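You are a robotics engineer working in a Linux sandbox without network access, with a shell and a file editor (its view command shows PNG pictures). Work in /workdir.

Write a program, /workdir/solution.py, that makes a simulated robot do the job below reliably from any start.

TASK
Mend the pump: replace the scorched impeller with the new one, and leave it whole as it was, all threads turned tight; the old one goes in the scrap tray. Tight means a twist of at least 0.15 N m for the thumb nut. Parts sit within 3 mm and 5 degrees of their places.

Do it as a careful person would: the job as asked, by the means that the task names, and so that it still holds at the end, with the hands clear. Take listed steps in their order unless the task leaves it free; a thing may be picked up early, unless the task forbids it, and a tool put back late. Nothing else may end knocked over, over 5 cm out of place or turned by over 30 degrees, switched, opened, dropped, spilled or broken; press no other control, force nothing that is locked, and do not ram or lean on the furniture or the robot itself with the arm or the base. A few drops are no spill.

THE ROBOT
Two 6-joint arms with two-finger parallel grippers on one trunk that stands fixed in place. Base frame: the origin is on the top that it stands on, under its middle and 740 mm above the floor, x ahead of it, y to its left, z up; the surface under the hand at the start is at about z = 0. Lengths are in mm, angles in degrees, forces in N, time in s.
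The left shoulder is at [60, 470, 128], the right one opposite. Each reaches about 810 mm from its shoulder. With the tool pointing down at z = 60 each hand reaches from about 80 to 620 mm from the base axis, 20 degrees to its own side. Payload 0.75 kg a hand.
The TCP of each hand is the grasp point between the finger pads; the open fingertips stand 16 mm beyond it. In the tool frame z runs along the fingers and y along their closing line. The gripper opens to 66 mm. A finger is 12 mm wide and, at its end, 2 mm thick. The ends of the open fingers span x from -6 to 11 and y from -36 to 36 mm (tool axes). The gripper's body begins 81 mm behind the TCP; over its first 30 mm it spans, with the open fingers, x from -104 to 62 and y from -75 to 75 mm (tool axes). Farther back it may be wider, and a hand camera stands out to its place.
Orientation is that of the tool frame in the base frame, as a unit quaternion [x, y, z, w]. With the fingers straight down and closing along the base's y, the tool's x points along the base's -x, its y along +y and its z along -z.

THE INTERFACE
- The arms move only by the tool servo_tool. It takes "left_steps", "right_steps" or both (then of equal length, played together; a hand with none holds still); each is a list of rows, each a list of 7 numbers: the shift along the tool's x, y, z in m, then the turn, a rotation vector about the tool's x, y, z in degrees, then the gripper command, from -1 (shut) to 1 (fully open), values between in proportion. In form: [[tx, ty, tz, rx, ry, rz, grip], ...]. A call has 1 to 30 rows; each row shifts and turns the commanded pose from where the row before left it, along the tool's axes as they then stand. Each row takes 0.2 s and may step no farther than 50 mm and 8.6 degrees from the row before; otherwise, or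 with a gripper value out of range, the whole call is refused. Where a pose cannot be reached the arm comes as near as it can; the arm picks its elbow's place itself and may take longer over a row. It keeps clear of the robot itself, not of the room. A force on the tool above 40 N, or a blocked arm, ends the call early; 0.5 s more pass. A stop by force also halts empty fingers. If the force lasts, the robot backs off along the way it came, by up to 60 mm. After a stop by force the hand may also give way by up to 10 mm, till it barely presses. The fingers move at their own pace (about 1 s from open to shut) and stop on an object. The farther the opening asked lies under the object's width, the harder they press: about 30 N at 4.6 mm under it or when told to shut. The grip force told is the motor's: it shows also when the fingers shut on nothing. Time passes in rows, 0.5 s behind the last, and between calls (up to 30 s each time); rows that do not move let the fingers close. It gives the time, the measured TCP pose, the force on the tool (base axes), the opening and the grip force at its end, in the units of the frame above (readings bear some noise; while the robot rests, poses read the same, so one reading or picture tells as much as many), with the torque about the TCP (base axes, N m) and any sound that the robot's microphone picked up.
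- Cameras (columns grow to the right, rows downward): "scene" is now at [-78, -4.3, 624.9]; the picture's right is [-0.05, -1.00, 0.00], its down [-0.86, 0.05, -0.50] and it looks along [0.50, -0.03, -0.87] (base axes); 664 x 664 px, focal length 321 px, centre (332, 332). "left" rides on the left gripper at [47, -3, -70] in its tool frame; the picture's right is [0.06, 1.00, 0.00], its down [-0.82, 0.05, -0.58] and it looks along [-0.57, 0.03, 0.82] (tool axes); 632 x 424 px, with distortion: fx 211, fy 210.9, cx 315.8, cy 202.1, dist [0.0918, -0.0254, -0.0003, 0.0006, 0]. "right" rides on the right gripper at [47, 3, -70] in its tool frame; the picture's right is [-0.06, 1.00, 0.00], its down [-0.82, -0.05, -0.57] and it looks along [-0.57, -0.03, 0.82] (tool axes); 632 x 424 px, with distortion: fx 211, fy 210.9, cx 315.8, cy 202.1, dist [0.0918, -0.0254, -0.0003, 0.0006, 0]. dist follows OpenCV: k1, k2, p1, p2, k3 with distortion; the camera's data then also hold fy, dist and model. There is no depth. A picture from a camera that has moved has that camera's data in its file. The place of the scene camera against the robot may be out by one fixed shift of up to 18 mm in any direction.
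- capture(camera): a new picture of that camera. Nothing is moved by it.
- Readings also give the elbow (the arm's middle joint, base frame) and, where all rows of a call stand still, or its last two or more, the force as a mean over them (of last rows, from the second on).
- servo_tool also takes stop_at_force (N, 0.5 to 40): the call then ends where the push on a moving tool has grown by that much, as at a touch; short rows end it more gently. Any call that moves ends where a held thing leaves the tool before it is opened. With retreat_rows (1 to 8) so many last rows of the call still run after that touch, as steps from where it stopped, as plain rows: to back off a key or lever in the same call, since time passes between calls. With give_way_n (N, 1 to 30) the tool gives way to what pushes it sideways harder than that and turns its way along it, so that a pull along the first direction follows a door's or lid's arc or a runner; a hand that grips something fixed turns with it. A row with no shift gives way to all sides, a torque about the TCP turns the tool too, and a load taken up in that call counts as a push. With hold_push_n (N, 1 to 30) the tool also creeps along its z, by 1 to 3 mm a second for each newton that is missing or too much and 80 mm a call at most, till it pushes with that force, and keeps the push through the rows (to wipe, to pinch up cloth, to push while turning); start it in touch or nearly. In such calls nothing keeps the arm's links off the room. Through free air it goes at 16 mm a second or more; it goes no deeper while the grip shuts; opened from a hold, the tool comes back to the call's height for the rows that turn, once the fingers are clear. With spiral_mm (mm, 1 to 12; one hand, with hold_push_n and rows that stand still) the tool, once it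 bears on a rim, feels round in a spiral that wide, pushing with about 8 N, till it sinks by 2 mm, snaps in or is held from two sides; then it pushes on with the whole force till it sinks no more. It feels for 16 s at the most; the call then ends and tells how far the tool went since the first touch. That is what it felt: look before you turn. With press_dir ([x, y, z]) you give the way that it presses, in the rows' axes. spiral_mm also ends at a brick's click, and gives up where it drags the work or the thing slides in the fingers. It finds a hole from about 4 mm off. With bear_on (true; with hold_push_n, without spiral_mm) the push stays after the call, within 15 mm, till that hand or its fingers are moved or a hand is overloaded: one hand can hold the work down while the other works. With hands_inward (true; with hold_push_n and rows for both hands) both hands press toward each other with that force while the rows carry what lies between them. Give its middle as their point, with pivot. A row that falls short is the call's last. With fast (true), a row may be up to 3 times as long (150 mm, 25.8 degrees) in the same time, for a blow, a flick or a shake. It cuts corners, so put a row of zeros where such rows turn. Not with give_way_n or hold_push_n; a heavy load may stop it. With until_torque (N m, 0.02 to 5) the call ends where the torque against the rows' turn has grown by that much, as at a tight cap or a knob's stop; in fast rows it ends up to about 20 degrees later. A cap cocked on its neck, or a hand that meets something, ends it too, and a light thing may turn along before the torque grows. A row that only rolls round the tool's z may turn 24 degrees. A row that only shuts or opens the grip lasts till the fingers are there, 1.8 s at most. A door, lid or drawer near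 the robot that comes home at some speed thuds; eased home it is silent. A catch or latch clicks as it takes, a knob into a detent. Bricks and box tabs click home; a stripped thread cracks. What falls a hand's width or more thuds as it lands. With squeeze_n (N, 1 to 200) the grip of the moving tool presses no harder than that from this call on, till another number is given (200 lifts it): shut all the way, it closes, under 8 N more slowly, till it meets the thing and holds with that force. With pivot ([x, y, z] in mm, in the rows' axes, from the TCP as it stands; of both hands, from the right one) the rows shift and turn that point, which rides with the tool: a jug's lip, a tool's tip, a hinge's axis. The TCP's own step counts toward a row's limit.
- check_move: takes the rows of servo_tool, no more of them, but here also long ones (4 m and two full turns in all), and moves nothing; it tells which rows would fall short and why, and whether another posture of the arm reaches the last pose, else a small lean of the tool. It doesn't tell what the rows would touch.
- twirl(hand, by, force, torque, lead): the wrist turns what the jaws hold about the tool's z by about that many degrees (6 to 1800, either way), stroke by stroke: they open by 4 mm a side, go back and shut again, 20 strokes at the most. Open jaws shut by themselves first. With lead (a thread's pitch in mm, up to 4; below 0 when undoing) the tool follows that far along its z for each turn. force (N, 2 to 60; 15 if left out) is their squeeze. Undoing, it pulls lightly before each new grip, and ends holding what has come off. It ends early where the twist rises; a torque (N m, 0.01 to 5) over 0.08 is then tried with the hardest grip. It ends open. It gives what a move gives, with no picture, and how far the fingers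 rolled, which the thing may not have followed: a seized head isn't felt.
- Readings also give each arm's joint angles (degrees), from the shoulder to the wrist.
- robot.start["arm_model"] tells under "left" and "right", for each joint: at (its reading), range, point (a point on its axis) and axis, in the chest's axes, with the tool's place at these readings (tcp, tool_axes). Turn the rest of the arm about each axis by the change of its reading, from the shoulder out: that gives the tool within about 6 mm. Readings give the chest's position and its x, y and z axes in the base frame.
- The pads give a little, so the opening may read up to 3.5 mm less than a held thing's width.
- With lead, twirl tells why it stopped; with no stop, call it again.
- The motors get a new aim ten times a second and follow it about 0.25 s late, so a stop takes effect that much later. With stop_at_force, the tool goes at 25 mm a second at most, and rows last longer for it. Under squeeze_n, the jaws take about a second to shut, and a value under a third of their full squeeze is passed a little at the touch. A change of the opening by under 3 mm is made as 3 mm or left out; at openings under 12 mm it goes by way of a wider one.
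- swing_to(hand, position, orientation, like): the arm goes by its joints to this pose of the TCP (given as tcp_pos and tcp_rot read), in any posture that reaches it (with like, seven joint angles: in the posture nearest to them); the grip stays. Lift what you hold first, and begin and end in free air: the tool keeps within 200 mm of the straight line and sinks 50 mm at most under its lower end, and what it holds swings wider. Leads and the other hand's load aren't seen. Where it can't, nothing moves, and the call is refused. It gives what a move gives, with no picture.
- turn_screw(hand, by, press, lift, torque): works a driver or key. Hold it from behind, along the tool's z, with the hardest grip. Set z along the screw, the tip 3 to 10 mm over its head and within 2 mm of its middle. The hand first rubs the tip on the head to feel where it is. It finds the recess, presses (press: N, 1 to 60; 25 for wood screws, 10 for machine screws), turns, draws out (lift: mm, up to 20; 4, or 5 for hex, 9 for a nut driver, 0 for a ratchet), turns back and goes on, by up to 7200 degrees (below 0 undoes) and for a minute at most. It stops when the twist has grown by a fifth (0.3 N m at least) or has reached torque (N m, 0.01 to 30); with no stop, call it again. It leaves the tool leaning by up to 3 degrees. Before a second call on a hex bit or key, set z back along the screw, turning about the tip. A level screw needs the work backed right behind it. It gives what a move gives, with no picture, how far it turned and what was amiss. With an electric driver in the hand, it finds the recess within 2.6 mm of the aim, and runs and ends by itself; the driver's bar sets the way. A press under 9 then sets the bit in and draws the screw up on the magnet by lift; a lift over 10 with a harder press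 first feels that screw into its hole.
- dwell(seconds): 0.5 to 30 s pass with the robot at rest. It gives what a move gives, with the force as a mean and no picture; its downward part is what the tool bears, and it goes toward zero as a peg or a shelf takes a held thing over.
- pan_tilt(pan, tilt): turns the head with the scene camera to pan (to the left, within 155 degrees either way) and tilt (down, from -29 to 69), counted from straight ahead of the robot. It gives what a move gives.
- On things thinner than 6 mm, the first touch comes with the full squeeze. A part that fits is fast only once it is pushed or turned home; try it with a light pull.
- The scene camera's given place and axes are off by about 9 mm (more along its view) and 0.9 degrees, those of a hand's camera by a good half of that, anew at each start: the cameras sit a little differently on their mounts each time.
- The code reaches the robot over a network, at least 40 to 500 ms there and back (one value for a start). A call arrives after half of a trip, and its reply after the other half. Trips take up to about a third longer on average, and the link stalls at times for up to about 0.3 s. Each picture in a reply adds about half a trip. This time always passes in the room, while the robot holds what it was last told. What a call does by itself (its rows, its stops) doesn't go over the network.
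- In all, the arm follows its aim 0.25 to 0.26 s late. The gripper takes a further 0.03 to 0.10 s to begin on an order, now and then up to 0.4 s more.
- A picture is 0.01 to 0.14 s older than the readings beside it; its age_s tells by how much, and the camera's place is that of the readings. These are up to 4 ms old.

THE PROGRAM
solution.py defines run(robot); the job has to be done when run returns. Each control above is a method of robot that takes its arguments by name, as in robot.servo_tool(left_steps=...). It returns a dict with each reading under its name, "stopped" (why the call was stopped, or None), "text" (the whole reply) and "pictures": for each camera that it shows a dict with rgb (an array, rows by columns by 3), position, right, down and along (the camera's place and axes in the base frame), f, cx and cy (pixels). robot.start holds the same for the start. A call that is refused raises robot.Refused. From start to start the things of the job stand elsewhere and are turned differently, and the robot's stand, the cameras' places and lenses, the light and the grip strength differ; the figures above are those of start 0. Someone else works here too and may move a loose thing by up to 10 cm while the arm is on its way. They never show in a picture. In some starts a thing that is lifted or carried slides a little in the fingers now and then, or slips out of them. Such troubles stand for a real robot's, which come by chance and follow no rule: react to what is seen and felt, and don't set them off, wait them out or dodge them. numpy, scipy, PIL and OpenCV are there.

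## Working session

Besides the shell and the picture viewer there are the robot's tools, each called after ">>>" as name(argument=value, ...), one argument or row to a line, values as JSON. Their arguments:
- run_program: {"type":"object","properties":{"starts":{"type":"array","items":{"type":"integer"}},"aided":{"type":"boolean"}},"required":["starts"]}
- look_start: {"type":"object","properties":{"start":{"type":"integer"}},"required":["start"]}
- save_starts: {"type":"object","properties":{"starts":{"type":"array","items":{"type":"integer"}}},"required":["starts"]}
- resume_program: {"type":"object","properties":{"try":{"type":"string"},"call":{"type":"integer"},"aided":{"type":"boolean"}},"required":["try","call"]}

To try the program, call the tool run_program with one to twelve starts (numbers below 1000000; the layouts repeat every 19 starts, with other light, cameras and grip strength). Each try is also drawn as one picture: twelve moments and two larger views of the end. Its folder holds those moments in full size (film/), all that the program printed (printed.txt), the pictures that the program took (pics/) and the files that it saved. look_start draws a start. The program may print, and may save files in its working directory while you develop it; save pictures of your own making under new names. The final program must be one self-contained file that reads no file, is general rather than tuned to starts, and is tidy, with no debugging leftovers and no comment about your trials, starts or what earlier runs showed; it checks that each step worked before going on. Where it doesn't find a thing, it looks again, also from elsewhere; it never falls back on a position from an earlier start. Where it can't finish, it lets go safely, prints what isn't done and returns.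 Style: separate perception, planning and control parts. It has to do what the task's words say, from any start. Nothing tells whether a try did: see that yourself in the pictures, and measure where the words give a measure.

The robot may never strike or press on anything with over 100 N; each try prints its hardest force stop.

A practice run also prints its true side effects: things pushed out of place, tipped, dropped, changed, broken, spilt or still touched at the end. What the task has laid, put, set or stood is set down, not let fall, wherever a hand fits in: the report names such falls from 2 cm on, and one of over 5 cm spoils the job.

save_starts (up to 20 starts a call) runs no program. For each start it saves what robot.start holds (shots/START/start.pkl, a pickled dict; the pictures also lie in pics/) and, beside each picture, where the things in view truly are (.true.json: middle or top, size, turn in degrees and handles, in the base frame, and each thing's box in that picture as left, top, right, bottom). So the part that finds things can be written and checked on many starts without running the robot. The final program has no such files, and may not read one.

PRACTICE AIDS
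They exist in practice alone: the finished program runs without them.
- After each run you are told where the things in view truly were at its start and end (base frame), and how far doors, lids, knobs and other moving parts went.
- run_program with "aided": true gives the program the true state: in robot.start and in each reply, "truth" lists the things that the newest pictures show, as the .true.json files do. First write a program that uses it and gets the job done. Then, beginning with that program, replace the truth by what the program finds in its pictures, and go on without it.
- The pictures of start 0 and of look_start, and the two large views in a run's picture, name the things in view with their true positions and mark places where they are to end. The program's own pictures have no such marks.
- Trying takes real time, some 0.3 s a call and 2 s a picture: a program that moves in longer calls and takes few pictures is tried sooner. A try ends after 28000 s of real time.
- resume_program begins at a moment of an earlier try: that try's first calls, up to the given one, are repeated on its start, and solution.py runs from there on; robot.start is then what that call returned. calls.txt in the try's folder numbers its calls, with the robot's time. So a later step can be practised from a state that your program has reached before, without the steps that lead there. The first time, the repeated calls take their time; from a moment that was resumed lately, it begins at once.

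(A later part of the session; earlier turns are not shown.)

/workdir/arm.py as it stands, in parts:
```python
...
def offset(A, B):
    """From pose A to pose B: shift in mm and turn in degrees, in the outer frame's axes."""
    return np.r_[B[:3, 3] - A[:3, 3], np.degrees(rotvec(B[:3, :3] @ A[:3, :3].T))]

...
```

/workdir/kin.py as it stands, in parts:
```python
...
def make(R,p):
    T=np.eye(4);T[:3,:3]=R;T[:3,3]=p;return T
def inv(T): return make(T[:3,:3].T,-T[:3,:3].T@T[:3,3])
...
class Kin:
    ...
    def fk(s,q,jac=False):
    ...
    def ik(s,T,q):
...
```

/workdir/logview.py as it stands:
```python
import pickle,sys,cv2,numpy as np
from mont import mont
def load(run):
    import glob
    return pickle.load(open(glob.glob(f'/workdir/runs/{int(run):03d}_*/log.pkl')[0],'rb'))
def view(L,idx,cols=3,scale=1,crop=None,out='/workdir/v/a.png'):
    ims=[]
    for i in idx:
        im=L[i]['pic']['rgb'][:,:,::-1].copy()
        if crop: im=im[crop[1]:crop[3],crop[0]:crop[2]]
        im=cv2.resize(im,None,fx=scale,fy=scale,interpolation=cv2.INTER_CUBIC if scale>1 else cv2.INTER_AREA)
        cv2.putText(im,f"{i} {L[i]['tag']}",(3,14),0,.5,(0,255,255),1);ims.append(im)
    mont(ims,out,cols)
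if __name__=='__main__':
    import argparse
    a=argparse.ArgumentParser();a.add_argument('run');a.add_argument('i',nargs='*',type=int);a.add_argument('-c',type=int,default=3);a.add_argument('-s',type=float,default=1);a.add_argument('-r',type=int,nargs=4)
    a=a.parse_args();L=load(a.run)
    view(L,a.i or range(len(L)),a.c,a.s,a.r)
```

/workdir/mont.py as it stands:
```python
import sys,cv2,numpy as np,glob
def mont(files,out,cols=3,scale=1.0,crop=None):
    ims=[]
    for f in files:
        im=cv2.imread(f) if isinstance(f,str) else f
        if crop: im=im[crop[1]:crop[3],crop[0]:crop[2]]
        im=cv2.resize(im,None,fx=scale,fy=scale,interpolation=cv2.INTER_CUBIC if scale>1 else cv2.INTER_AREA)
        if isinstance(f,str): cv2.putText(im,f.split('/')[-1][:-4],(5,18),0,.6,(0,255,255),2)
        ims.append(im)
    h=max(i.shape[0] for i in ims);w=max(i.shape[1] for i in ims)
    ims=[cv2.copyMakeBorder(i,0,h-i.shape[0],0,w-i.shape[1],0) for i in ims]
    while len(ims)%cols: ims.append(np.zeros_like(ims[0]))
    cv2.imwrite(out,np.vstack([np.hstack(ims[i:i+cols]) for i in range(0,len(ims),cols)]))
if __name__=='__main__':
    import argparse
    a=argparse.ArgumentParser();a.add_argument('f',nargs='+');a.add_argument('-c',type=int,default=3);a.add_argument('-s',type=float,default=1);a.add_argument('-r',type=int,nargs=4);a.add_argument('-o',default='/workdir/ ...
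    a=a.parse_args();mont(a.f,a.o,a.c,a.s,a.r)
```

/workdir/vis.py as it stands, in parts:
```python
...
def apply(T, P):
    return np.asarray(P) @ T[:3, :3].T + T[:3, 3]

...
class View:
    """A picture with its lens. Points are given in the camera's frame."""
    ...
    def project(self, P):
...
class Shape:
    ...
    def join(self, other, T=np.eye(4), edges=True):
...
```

View /workdir/v/a.png

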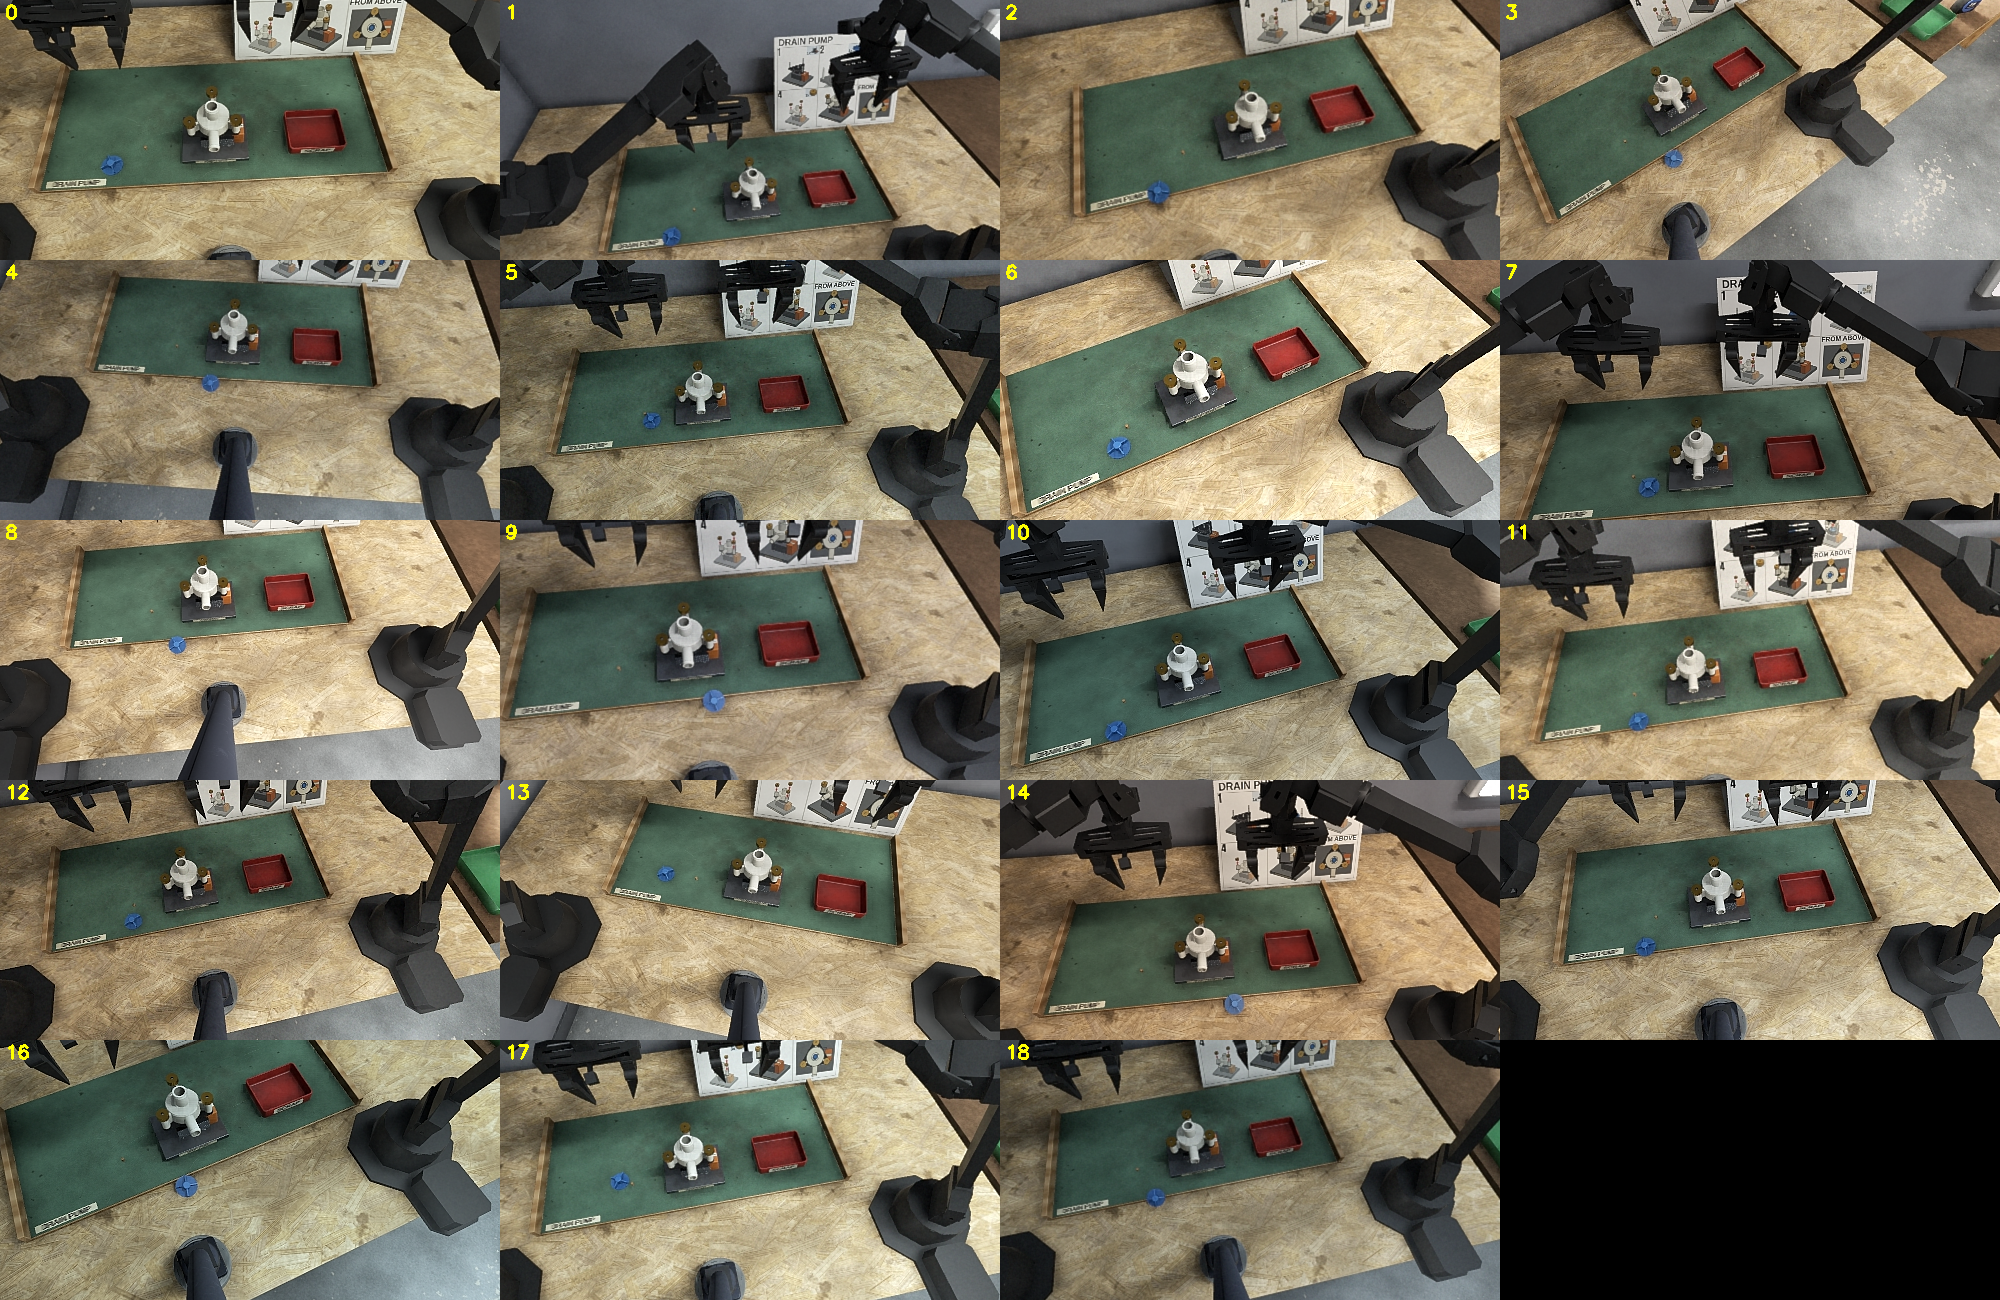

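```bash
cd /workdir; cat > t1.py <<'E'
from arm import *
from logview import load
import pickle
np.set_printoptions(precision=2,suppress=True,linewidth=170)
st=pickle.load(open('shots/0/start.pkl','rb'));K=Kin(st,'left')
D=[]
for run in (13,14,17):
    try: L=load(run)
    except Exception as e: print(run,e);continue
    prev=None
    for l in L:
        if l['h']=='left' and l['tag'] in('fix','imp','housing','nut') and prev is not None and not np.allclose(prev,l['E']):
            D.append((l['q'],l['read'],l['E']@l['read']))
        prev=l.get('E')
print(len(D))
def pa(i,j): return D[i][2]@inv(D[i][1])@D[j][1]
def pb(i,j): return make(D[i][2][:3,:3]@D[i][1][:3,:3].T@D[j][1][:3,:3],D[j][1][:3,3]+D[i][2][:3,3]-D[i][1][:3,3])
def pd(i,j): return D[j][1]@inv(D[i][1])@D[i][2]
dq=[K.ik(d[2],d[0])-d[0] for d in D]
def pc(i,j): return K.fk(D[j][0]+dq[i])
for k in range(0,len(D),5): print(k,D[k][2][:3,3],np.degrees(D[k][0][5]).round(),offset(D[k][1],D[k][2]),np.degrees(dq[k]))
for name,f in zip('abcd',(pa,pb,pc,pd)):
    out={}
    for i in range(len(D)):
        for j in range(max(0,i-12),min(len(D),i+12)):
            d=np.linalg.norm(D[i][1][:3,3]-D[j][1][:3,3]);t=abs(np.degrees(D[i][0][5]-D[j][0][5]))
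            key=(0 if d<10 else 1 if d<60 else 2,int(t>20))
            out.setdefault(key,[]).append(offset(f(i,j),D[j][2]))
    for key in sorted(out): print(name,key,len(out[key]),np.sqrt(np.mean(np.square(out[key]),0)))
E
python t1.py
```

```text
123
0 [279.41  23.72 194.65] 64.0 [ 0.62  3.92  2.05 -0.32  1.98 -1.12] [-1.02 -0.25  0.04  1.91  0.82 -1.9 ]
5 [259.45  63.31 131.32] -47.0 [ 0.06  3.81  1.53 -0.01  2.06 -0.68] [-1.04 -0.13 -0.11  1.91  1.1  -2.11]
10 [260.12  63.9  134.99] -47.0 [-0.27  3.81  1.6  -0.02  1.97 -0.52] [-0.97 -0.2  -0.03  1.84  1.03 -1.86]
15 [259.08  64.3  138.08] -47.0 [-0.01  3.89  1.39 -0.1   2.04 -0.55] [-1.05 -0.21  0.02  1.95  0.95 -1.97]
20 [328.09  20.45 131.98] 13.0 [ 0.28  3.7   1.67 -0.31  2.08 -0.91] [-0.98 -0.11 -0.15  1.97  1.01 -1.95]
25 [328.    19.49 136.03] 14.0 [ 0.32  4.16  1.64 -0.32  2.12 -0.88] [-1.03 -0.2   0.01  2.02  0.95 -1.93]
30 [327.95  19.22 139.93] 13.0 [ 0.45  4.11  1.56 -0.43  2.07 -0.83] [-1.04 -0.27  0.15  2.03  0.78 -1.87]
35 [257.91 -21.83 175.75] -94.0 [ 0.21  4.74  1.75  0.07  1.9  -1.48] [-0.85 -0.59  0.7   1.76  0.58 -2.03]
40 [260.65 -23.32 135.34] -93.0 [ 0.22  4.72  2.51  0.02  1.83 -1.6 ] [-0.85 -0.57  0.5   1.73  0.71 -2.44]
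45 [258.6  -22.   132.63] -92.0 [ 0.37  4.83  2.12  0.05  1.9  -1.75] [-0.88 -0.53  0.51  1.75  0.73 -2.62]
50 [257.63 -23.31 136.66] -91.0 [ 0.43  6.    2.16  0.07  1.92 -2.58] [-0.94 -0.85  1.08  1.78  0.48 -3.48]
55 [279.82  19.97 163.63] 67.0 [ 1.34  5.37  1.55 -0.28  2.05 -2.36] [-1.19 -0.54  0.6   1.98  0.53 -3.52]
60 [281.64  16.74 140.27] 68.0 [ 4.02  2.64  2.07 -0.57  2.41 -2.5 ] [-1.51  0.19 -0.75  2.46  0.98 -4.17]
65 [279.99  19.47 117.73] 69.0 [ 2.8   1.66  2.02 -0.25  2.   -2.35] [-1.08  0.29 -0.92  1.8   1.1  -3.68]
70 [280.    19.39 109.72] 69.0 [ 2.61  1.6   1.81 -0.31  1.96 -2.37] [-1.07  0.22 -0.76  1.83  0.95 -3.73]
75 [279.84  19.58 108.48] 69.0 [ 2.74  1.69  1.78 -0.21  1.88 -2.33] [-1.07  0.25 -0.81  1.8   1.03 -3.73]
80 [278.87  21.85 188.67] -22.0 [ 2.57  1.82  0.96 -0.05  1.98 -2.71] [-1.09  0.55 -1.14  1.85  1.28 -3.67]
85 [279.75  22.45 169.5 ] -22.0 [ 3.03  1.89  1.09 -0.06  2.18 -2.6 ] [-1.22  0.64 -1.3   2.03  1.48 -3.8 ]
90 [279.1   22.94 150.09] -22.0 [ 2.69  1.85  1.07 -0.    2.02 -2.45] [-1.11  0.55 -1.14  1.85  1.39 -3.66]
95 [279.18  22.9  137.21] -22.0 [ 2.38  1.8   0.93  0.09  1.99 -2.45] [-1.05  0.56 -1.14  1.8   1.46 -3.69]
100 [278.63  19.42 182.79] -23.0 [ 2.03  2.41  1.69 -0.23  1.82 -2.81] [-1.04  0.18 -0.64  1.79  0.98 -3.74]
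105 [260.51  61.11 147.91] 51.0 [ 3.31  2.71  1.19 -0.49  1.71 -2.43] [-1.3  -0.06 -0.15  1.8   0.45 -3.99]
110 [260.36  63.41 133.36] 50.0 [ 4.86  2.54  0.79 -0.5   2.53 -2.55] [-1.76  0.38 -0.74  2.47  0.99 -4.77]
115 [259.22  63.41 130.9 ] 51.0 [ 3.8   2.54  1.1  -0.53  1.88 -2.32] [-1.41  0.03 -0.28  1.95  0.53 -4.12]
120 [259.87  63.84 132.47] 51.0 [ 3.78  2.63  1.16 -0.5   1.98 -2.28] [-1.47  0.05 -0.33  2.06  0.61 -4.16]
a (0, 0) 1289 [0.4  0.58 0.2  0.06 0.14 0.22]
a (0, 1) 22 [0.25 0.39 0.62 0.18 0.12 0.14]
a (1, 0) 673 [1.23 1.06 0.37 0.12 0.22 0.17]
a (1, 1) 267 [1.59 0.87 0.56 0.44 0.25 0.23]
a (2, 0) 19 [2.6  2.34 0.44 0.12 0.07 0.42]
a (2, 1) 538 [1.8  0.99 1.74 0.32 0.19 0.5 ]
b (0, 0) 1289 [0.39 0.58 0.2  0.06 0.14 0.22]
b (0, 1) 22 [0.22 0.34 0.64 0.18 0.12 0.14]
b (1, 0) 673 [0.72 1.08 0.37 0.12 0.22 0.17]
b (1, 1) 267 [1.28 1.2  0.43 0.44 0.25 0.23]
b (2, 0) 19 [1.01 2.29 0.39 0.12 0.07 0.42]
b (2, 1) 538 [0.77 1.02 0.93 0.32 0.19 0.5 ]
c (0, 0) 1289 [0.4  0.59 0.2  0.07 0.13 0.21]
c (0, 1) 22 [0.22 0.32 0.65 0.17 0.13 0.13]
c (1, 0) 673 [0.74 1.08 0.38 0.14 0.23 0.16]
c (1, 1) 267 [1.88 1.48 0.44 0.4  0.25 0.27]
c (2, 0) 19 [1.5  2.13 0.41 0.1  0.1  0.33]
c (2, 1) 538 [1.03 0.95 0.92 0.19 0.25 0.34]
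d (0, 0) 1289 [0.39 0.58 0.2  0.06 0.13 0.22]
d (0, 1) 22 [4.3  6.26 0.69 1.75 2.42 0.13]
d (1, 0) 673 [0.73 1.08 0.38 0.13 0.22 0.17]
d (1, 1) 267 [3.44 6.21 0.48 1.46 2.35 0.24]
d (2, 0) 19 [0.85 2.33 0.37 0.46 0.1  0.43]
d (2, 1) 538 [3.78 4.83 0.91 1.64 2.15 0.52]
```

```bash
cd /workdir; cat > t2.py <<'E'
from vis import *
import pickle,json,glob
np.set_printoptions(precision=2,suppress=True,linewidth=170)
for cam in ('scene','left','right'):
  print(cam)
  for s in range(19):
    st=pickle.load(open(f'shots/{s}/start.pkl','rb'));v=View(st['pictures'][cam])
    tr=json.load(open(glob.glob(f'shots/{s}/pics/*{cam}.true.json')[0]))['things'];out={}
    for t in tr:
        if 'box' not in t: continue
        l,u,r,b=t['box'];cx,cy=(l+r)/2,(u+b)/2;k=.2
        if t['name'] in('new impeller','thumb nut','scrap tray','pump housing'):
            p=v.rgb[int(cy-k*(b-u)):int(cy+k*(b-u))+1,int(cx-k*(r-l)):int(cx+k*(r-l))+1].reshape(-1,3)
            if len(p): out.setdefault(t['name'][-4:],np.median(p,0).astype(int))
    for name,P in (('brd',[400,tr[0]['centre'][1]*0+100,11]),('tab',[120,150,0])):
        uv=v.project(apply(inv(v.told),P)).astype(int)
        if 5<uv[0]<v.rgb.shape[1]-5 and 5<uv[1]<v.rgb.shape[0]-5: out[name]=np.median(v.rgb[uv[1]-4:uv[1]+5,uv[0]-4:uv[0]+5].reshape(-1,3),0).astype(int)
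    if cam=='scene' or s<10: print(s,' '.join(f'{k}{out[k]}' for k in sorted(out)))
E
python t2.py; grep -v '^fix' runs/017_start0/printed.txt | head -120
```

```text
scene
0  nut[83 65 26] brd[64 86 68] ller[ 47  86 131] sing[195 198 185] tab[184 165 122] tray[115  39  34]
1  nut[85 68 33] brd[45 62 53] ller[ 46  83 135] sing[182 183 177] tab[159 139 109] tray[125  45  42]
2  nut[87 68 29] brd[67 89 72] ller[ 48  83 129] sing[195 192 178] tab[177 152 112] tray[138  48  43]
3  nut[87 67 29] brd[65 86 70] ller[ 75 107 152] sing[194 188 176] tab[176 153 117] tray[132  45  40]
4  nut[69 56 23] brd[50 70 60] ller[ 62 102 161] sing[172 176 171] tab[166 146 117] tray[109  36  34]
5  nut[69 57 26] brd[51 74 62] ller[ 41  76 124] sing[171 179 173] tab[168 154 118] tray[100  35  32]
6  nut[114  89  39] brd[ 92 120 100] ller[ 65 111 166] sing[234 232 221] tab[223 198 156] tray[175  65  59]
7  nut[67 51 21] brd[57 76 64] ller[ 36  65 106] sing[172 170 162] tab[163 142 110] tray[99 33 30]
8  nut[99 77 34] brd[ 80 102  85] ller[ 83 132 192] sing[225 223 212] tab[213 189 149] tray[148  49  45]
9  nut[74 59 26] brd[53 71 64] ller[ 80 117 174] sing[184 185 185] tab[177 157 127] tray[116  40  38]
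10  nut[68 57 23] brd[55 77 69] ller[ 37  72 127] sing[177 187 188] tab[157 146 118] tray[107  39  38]
11  nut[94 73 32] brd[72 94 76] ller[ 52  91 142] sing[215 210 196] tab[206 182 140] tray[148  51  44]
12  nut[66 50 19] brd[37 50 41] ller[ 41  72 117] sing[175 175 162] tab[173 148 110] tray[101  32  29]
13  nut[91 72 30] brd[73 97 80] ller[ 51  90 144] sing[207 206 196] tab[204 182 140] tray[136  47  43]
14  nut[77 57 22] brd[59 75 59] ller[ 90 115 153] sing[195 184 167] tab[187 153 111] tray[119  38  32]
15  nut[80 64 28] brd[64 88 76] ller[ 45  82 137] sing[186 190 186] tab[166 149 118] tray[124  43  40]
16  nut[73 62 26] brd[47 70 60] ller[ 67 105 155] sing[169 181 176] tab[148 140 113] tray[120  44  41]
17  nut[89 73 31] brd[65 91 78] ller[ 48  91 147] sing[209 217 212] tab[194 180 143] tray[125  46  42]
18  nut[60 50 23] brd[47 66 58] ller[ 41  76 129] sing[154 162 161] tab[140 129 104] tray[90 31 30]
left
0  nut[129 101  42] brd[21 22 17] ller[ 61  98 142] sing[204 199 168] tray[138  51  45]
1  nut[112  91  40] brd[54 73 66] sing[192 195 197] tray[153  64  64]
2 brd[66 86 69]
3 brd[74 98 81]
4  nut[105  85  36] brd[51 68 58] sing[92 93 90] tray[111  45  43]
5  nut[107  86  36] brd[53 72 60] sing[94 95 89]
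6 brd[ 82 109  93]
7  nut[128 104  45] brd[59 79 68] ller[78 82 88] sing[85 88 85]
8  nut[159 117  49] brd[79 93 76] sing[123 113 103]
9  nut[128 112  55] brd[60 85 81] sing[102 113 118] tray[127  56  59]
right
0  nut[85 64 23] brd[ 81 103  81] sing[209 206 188] tray[149  81  74]
1  nut[64 51 19] brd[68 89 79] sing[185 186 184] tray[143  65  65]
2  nut[63 51 19] sing[158 164 157] tray[145  64  62]
3 tray[159  56  49]
4  nut[60 48 17] brd[64 91 79] sing[172 179 173] tray[131  68  67]
5  nut[59 47 16] brd[65 88 74] ller[24 24 23] sing[167 170 159] tray[127  69  67]
6  nut[70 55 20] sing[189 191 184] tray[157  74  70]
7  nut[53 41 13] brd[57 77 62] ller[21 20 19] sing[166 166 154] tray[112  63  59]
8  nut[70 51 18] brd[75 93 76] sing[200 194 181] tray[154  77  73]
9  nut[60 46 17] brd[61 82 74] sing[179 179 179] tray[132  65  67]
place True [-0.23 -0.23 -0.44  0.01 -0.13 -0.11]
place True [ 0.1   0.08 -0.58  0.12 -0.42 -0.05]
gap 42.9 [-0.9  0.3  0. ]
[279.57  20.38  90.75] [ 0.8 -0.8 -4.8] 42.9
[279.25  21.61  90.77] [ -1.1   2.3 -10.3] 42.9
[279.08  22.11  90.87] [-1.6  2.5 -7.9] 42.9
[279.09  22.12  90.97] [-1.   3.1 -4.5] 42.9
[278.7   23.06  91.28] [ -1.6   4.2 -12.8] 42.9
   imp 4 (0.72, 0.66, 137) [ 1.34 -3.4  33.34 -1.68  1.14 -0.4 ] [ 2.9 -5.   0.8]
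   imp 5 (0.69, 0.68, 152) [-0.1   0.21 22.5  -0.67  0.1  -0.29] [-0.3  1.9 -0.2]
place True [-0.18  0.18  0.9  -0.23  0.04 -0.1 ]
   imp 6 (0.69, 0.8, 175) [-1.29 -0.87 18.77 -0.99 -1.39 -0.89] [1.1 0.1 0.5]
place True [-0.15 -0.22 -0.72 -0.06  0.05  0.08]
   imp 7 (0.7, 0.78, 170) [-0.17 -0.16 16.2   0.21  0.07  0.39] [ 1.9 -2.9  0.4]
   imp 8 (0.72, 0.77, 172) [-0.07 -0.81 14.07 -0.02 -0.01  0.27] [ 1.7 -5.6  0.5]
   imp 9 (0.7, 0.81, 178) [-0.74 -0.44 12.12 -0.06 -0.05  0.32] [ 2.  -5.   1.3]
   imp 10 (0.76, 0.77, 169) [-0.47  0.03  9.03  0.66  0.38  0.83] [ 1.2 -4.5  0.9]
   imp 11 (0.76, 0.78, 172) [-0.29 -0.14  8.25  0.62  0.34  0.79] [ 0.1 -2.4  0.6]
   imp 12 (0.79, 0.81, 182) [-0.34 -0.28  6.22  0.53  0.31  0.73] [-1.1 -2.7  2. ]
   imp 13 (0.79, 0.78, 180) [-0.24 -0.23  3.98  0.37  0.23  0.72] [-0.7 -3.2  1.8]
   imp 14 (0.79, 0.79, 183) [-0.21 -0.26  3.13  0.13  0.07  0.71] [-1.  -1.1  2.4]
   imp 15 (0.78, 0.78, 180) [-0.2  -0.27  1.87  0.03  0.25  0.69] [-0.3 -1.1  7.6]
   imp 16 (0.81, 0.81, 187) [-0.18 -0.32  1.84 -0.18  0.01  0.69] [-1.7 -0.5 10.3]
   imp 17 (0.76, 0.79, 182) [-0.22 -0.36  1.91 -0.38  0.09  0.79] [-1.8  0.2 12. ]
   imp 18 (0.78, 0.79, 183) [-0.27 -0.34  1.78 -0.47  0.25  0.76] [-1.3 -0.2 13.1]
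   imp 19 (0.79, 0.82, 189) [-0.25 -0.36  1.77 -0.82  0.23  0.77] [-0.9  1.9 15.9]
   imp 20 (0.82, 0.79, 182) [-0.24 -0.35  1.6  -1.14  0.02  0.77] [-2.8  2.5 16.3]
   imp 21 (0.81, 0.78, 181) [-0.2  -0.37  1.48 -1.54 -0.03  0.77] [-3.9  4.3 19. ]
   imp 22 (0.74, 0.8, 184) [-0.42 -0.16  0.79 -1.18  0.49  0.71] [-4.6  4.1 21. ]
['t: 636.9', 'heard: snap']
    scorched impeller [277.0, 22.0, 98.0] -88.0 0;    pump motor [278.0, 22.0, 67.0] -88.0 0;
CP a call 439
find housing 24 0.79 225 [10.7  -1.95 -3.24  0.8   0.33 -2.17]
place False [-0.72  0.32  0.52 -0.1  -0.31  0.19]
find housing 25 0.84 237 [-0.89 -0.8  -0.53 -0.14  0.02 -0.16]
place True [ 0.19  0.07  0.31  0.3   0.03 -0.11]
find housing 26 0.83 197 [-0.84 -0.58  0.04  0.08 -0.12 -0.11]
gap 23.8
housing 27 0.84 168 [-0.36  0.53  0.14  0.05 -0.13 -0.11] [0.24 0.24 0.1  0.12 0.11 0.07]
   housing 28 (0.81, 0.75, 103) [ 0.23 -0.49 55.24  0.49 -0.53 -0.01] [-1.7  4.3 -2.3]
   housing 29 (0.76, 0.74, 92) [ 2.12  0.94 43.12  0.76  0.    0.28] [ 2.3 -4.5 -0.3]
place False [ 0.2  -0.02  1.93  0.17  0.21  0.07]
   housing 30 (0.78, 0.69, 86) [-0.22  0.13 42.76  0.1   0.08  0.09] [-2.3  4.6 -2.5]
   housing 31 (0.77, 0.71, 90) [ 0.33 -0.26 42.19  0.12 -0.03  0.09] [-0.5 -0.6  0.4]
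   housing 32 (0.79, 0.75, 96) [ 0.6  -0.85 40.18 -0.1  -0.04  0.05] [ 1.  -2.1  0.8]
   housing 33 (0.79, 0.74, 89) [ 0.53 -0.22 36.12  0.09  0.15  0.03] [ 0.8 -0.8  1.2]
   housing 34 (0.81, 0.75, 92) [ 0.73 -0.71 33.56  0.04  0.04  0.09] [-0.4  0.3  1.6]
   housing 35 (0.84, 0.75, 88) [ 0.41 -0.4  29.55  0.13 -0.19  0.19] [ 0.2 -1.6  1.5]
   housing 36 (0.82, 0.7, 74) [ 0.14  0.07 23.59  0.28 -0.06  0.17] [ 2.3 -2.9  1.8]
   housing 37 (0.82, 0.78, 74) [ 0.14  0.34 19.81  0.35 -0.02  0.14] [ 0.5 -2.7  0.3]
   housing 38 (0.82, 0.79, 73) [ 0.1   0.4  16.67  0.25 -0.1   0.19] [ 1.6 -3.2  0.8]
   housing 39 (0.85, 0.8, 73) [ 0.12  0.29 15.29  0.23 -0.07  0.12] [ 0.7 -1.5  0.6]
   housing 40 (0.84, 0.78, 70) [-0.01  0.37 12.36  0.28  0.02  0.08] [ 0.7 -2.2  1. ]
   housing 41 (0.87, 0.83, 89) [ 0.5   0.19 10.93  0.22  0.04  0.12] [ 1.3 -2.8  1.1]
   housing 42 (0.85, 0.8, 86) [ 0.4  -0.14  9.52  0.19  0.07  0.15] [-0.4 -0.8  0.4]
   housing 43 (0.81, 0.8, 82) [ 0.12  0.42  3.88  0.24 -0.03  0.18] [ 1.4 -2.2  0.1]
   housing 44 (0.8, 0.81, 83) [ 0.39 -0.07  3.29  0.18  0.    0.31] [-0.5 -0.5  1.2]
   housing 45 (0.78, 0.76, 80) [ 0.23 -0.15  0.16  0.1  -0.04  0.23] [0.9 0.  1.1]
   housing 46 (0.79, 0.77, 80) [ 0.39 -0.29 -0.78  0.08 -0.15  0.21] [ 0.   0.6 11.8]
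   housing 47 (0.81, 0.77, 81) [ 0.3  -0.27 -0.78  0.08 -0.21  0.23] [ 0.   1.5 13.2]
    pump housing [271.0, 22.0, 113.0] -88.0 0;    pump motor [278.0, 22.0, 67.0] -88.0 0;
CP b call 531
find nut 49 0.93 68 [ 6.27 -3.89 -2.33 -0.12 -0.45 -0.01]
place False [-0.18  0.23  0.07 -0.61 -0.18 -0.04]
find nut 50 0.96 69 [-1.13 -0.06  0.58  0.24 -0.14 -0.01]
place False [ 0.68  0.43  0.2  -0.49 -0.31 -0.01]
find nut 51 0.82 59 [-0.51 -0.28 -0.13  0.05  0.2  -0.  ]
gap 21.3
nut 52 0.93 41 [-0.47  0.59  0.7   0.36 -0.26  0.  ] [0.29 0.26 0.43 1.35 0.87 3.  ]
   nut 53 (0.84, 0.78, 193) [ 0.94  1.07 25.33 -0.06  0.06  0.5 ] [-0.5 -0.5  1.1]
   nut 54 (0.89, 0.73, 167) [ 0.73  0.55 13.31  0.07 -0.27  0.18] [ 0.4 -1.4  1.4]
place True [-0.18 -0.19  0.18  0.27 -0.11 -0.18]
   nut 55 (0.84, 0.78, 178) [ 0.1  -0.16 10.85  0.55 -0.3  -0.19] [-0.7  3.  -2.1]
   nut 56 (0.89, 0.79, 183) [ 0.4  -0.74 10.7   0.72 -0.32 -0.28] [ 0.2 -0.4  1. ]
   nut 57 (0.89, 0.79, 190) [ 0.98 -2.16 10.44  0.4  -0.68 -0.25] [ 0.2 -1.8  0.4]
   nut 58 (0.91, 0.75, 170) [ 0.74 -1.36  6.67  0.6  -0.66 -0.24] [ 0.5 -1.1  1.4]
   nut 59 (0.93, 0.74, 166) [ 0.43 -0.32  4.27  0.61 -0.42 -0.22] [ 1.2 -0.1  9.3]
CP c call 587
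place True [ 0.06 -0.13  0.09  0.01  0.37  0.12]
0 0.62 nut [0.31 0.29 3.61] 0.99 hand [ 0.51 -0.12 -1.09  0.4   0.77 -0.38] [([255.0, 65.0, 122.0], -166.0)]
1 0.6 nut [0.35 0.28 3.01] 0.97 hand [-0.48  0.06 -0.98  0.55  0.98 -0.08] [([255.0, 65.0, 122.0], 8.0)]
2 0.59 nut [0.96 0.31 3.12] 0.94 hand [ 1.35 -0.29 -1.76  0.58  1.41 -0.38] [([255.0, 65.0, 122.0], 179.0)]
3 0.62 nut [0.37 0.28 2.33] 0.92 hand [-0.71 -0.38 -1.12  0.56  1.08 -0.28] [([255.0, 65.0, 121.0], -10.0)]
4 0.65 nut [0.27 0.29 1.98] 0.93 hand [-0.12 -0.58 -0.97  0.58  0.81 -0.39] [([255.0, 65.0, 121.0], 155.0)]
5 0.62 nut [0.31 0.26 1.46] 0.92 hand [-0.13 -0.98 -1.13  0.49  0.81 -0.19] [([255.0, 65.0, 120.0], -33.0)]
6 0.64 nut [0.3  0.24 0.94] 0.9 hand [ 0.05 -0.04 -1.58  0.74  0.73 -0.11] [([255.0, 65.0, 120.0], 137.0)]
    [0.11, -0.13, 0.04] 27.2 30.1
    [0.1, -0.14, 0.01] 3.4 29.7
    [-0.04, -0.19, 0.02] -20.6 30.5
    [0.04, -0.05, 0.05] -44.7 29.8
place True [-0.14 -0.16 -1.13  0.21  0.3   0.08]
(array([0.36, 0.2 , 0.8 ]), 0.8888888888888888) [([271.0, 22.0, 113.0], -88.0), ([255.0, 65.0, 120.0], 40.0), ([277.0, 22.0, 98.0], -88.0), ([278.0, 22.0, 67.0], -88.0), ([611.0, -250.0, 133.0], -90.0)]
    [0.07, -0.14, -0.01] 27.2 30.2
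    [0.08, -0.12, 0.0] 3.1 30.0
    [0.08, -0.08, 0.05] -20.5 30.1
    [-0.06, -0.19, 0.04] -44.4 29.9
place True [-0.51  0.27  0.82  0.54  0.25 -0.28]
(array([0.29, 0.22, 0.59]), 0.9166666666666666) [([271.0, 22.0, 113.0], -88.0), ([255.0, 65.0, 119.0], -57.0), ([277.0, 22.0, 98.0], -88.0), ([278.0, 22.0, 67.0], -88.0), ([611.0, -250.0, 133.0], -90.0)]
    [0.11, 0.04, 0.03] 27.2 29.9
    [-0.11, -0.07, -0.01] 3.3 29.9
    [0.13, -0.1, 0.05] -20.8 29.9
    [0.06, -0.15, 0.01] -44.8 29.6
place True [ 0.39  0.49  0.67 -0.31 -0.02 -0.16]
(array([0.37, 0.25, 0.29]), 0.9027777777777778) [([271.0, 22.0, 113.0], -88.0), ([255.0, 65.0, 119.0], -151.0), ([277.0, 22.0, 98.0], -88.0), ([278.0, 22.0, 67.0], -88.0), ([611.0, -250.0, 133.0], -90.0)]
    [0.23, -0.04, 0.05] 27.5 30.3
    [0.17, -0.04, 0.03] 3.5 30.3
    [0.12, -0.1, 0.02] -20.6 30.2
    [-0.04, 0.02, 0.01] -44.3 29.6
place True [ 0.41 -0.6   0.16 -0.05 -0.24  0.2 ]
(array([0.34, 0.2 , 0.06]), 0.9027777777777778) [([271.0, 22.0, 113.0], -88.0), ([255.0, 65.0, 119.0], 113.0), ([277.0, 22.0, 98.0], -88.0), ([278.0, 22.0, 67.0], -88.0), ([611.0, -250.0, 133.0], -90.0)]
    [0.06, -0.16, 0.0] 27.5 30.0
    [-0.01, -0.18, 0.03] 3.4 30.2
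    [-0.12, -0.19, 0.03] -20.6 29.8
    [-0.04, -0.28, 0.02] -44.8 30.2
place True [ 0.44 -0.39  0.23 -0.13 -0.28  0.14]
(array([0.22, 0.26, 0.19]), 0.9305555555555556) [([271.0, 22.0, 113.0], -88.0), ([255.0, 65.0, 119.0], 17.0), ([277.0, 22.0, 98.0], -88.0), ([278.0, 22.0, 67.0], -88.0), ([611.0, -250.0, 133.0], -90.0)]
    [-0.06, 0.08, 0.02] 27.7 29.9
    [0.05, 0.06, 0.03] 3.6 30.3
    [0.02, 0.05, 0.04] -20.4 29.9
    [0.09, 0.11, 0.03] -44.1 30.1
```

```bash
cd /workdir; python - <<'E'
from logview import *
L=load(14);M=load(17)
print([(i,l['tag']) for i,l in enumerate(L) if l['tag']!='fix'])
idx=[i for i,l in enumerate(L) if l['tag']=='bare']
ims=[L[idx[0]],L[idx[2]],M[24],M[49],M[28],M[8]]
ims=[l['pic']['rgb'][:,:,::-1].copy() for l in ims]
for s in (3,0,6):
    ims.append(pickle.load(open(f'shots/{s}/start.pkl','rb'))['pictures']['right']['rgb'][:,:,::-1].copy())
mont(ims,'v/a.png',3)
E
```

```text
[(0, 'nut'), (3, 'down'), (4, 'open'), (5, 'up'), (22, 'nut'), (25, 'down'), (26, 'open'), (27, 'up'), (44, 'nut'), (47, 'down'), (48, 'open'), (49, 'up'), (56, 'housing'), (57, 'housing'), (58, 'housing'), (59, 'housing'), (60, 'housing'), (61, 'housing'), (62, 'housing'), (63, 'hup'), (64, 'bare'), (65, 'bare'), (66, 'bare'), (67, 'bare'), (68, 'bare'), (69, 'bare')]
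```

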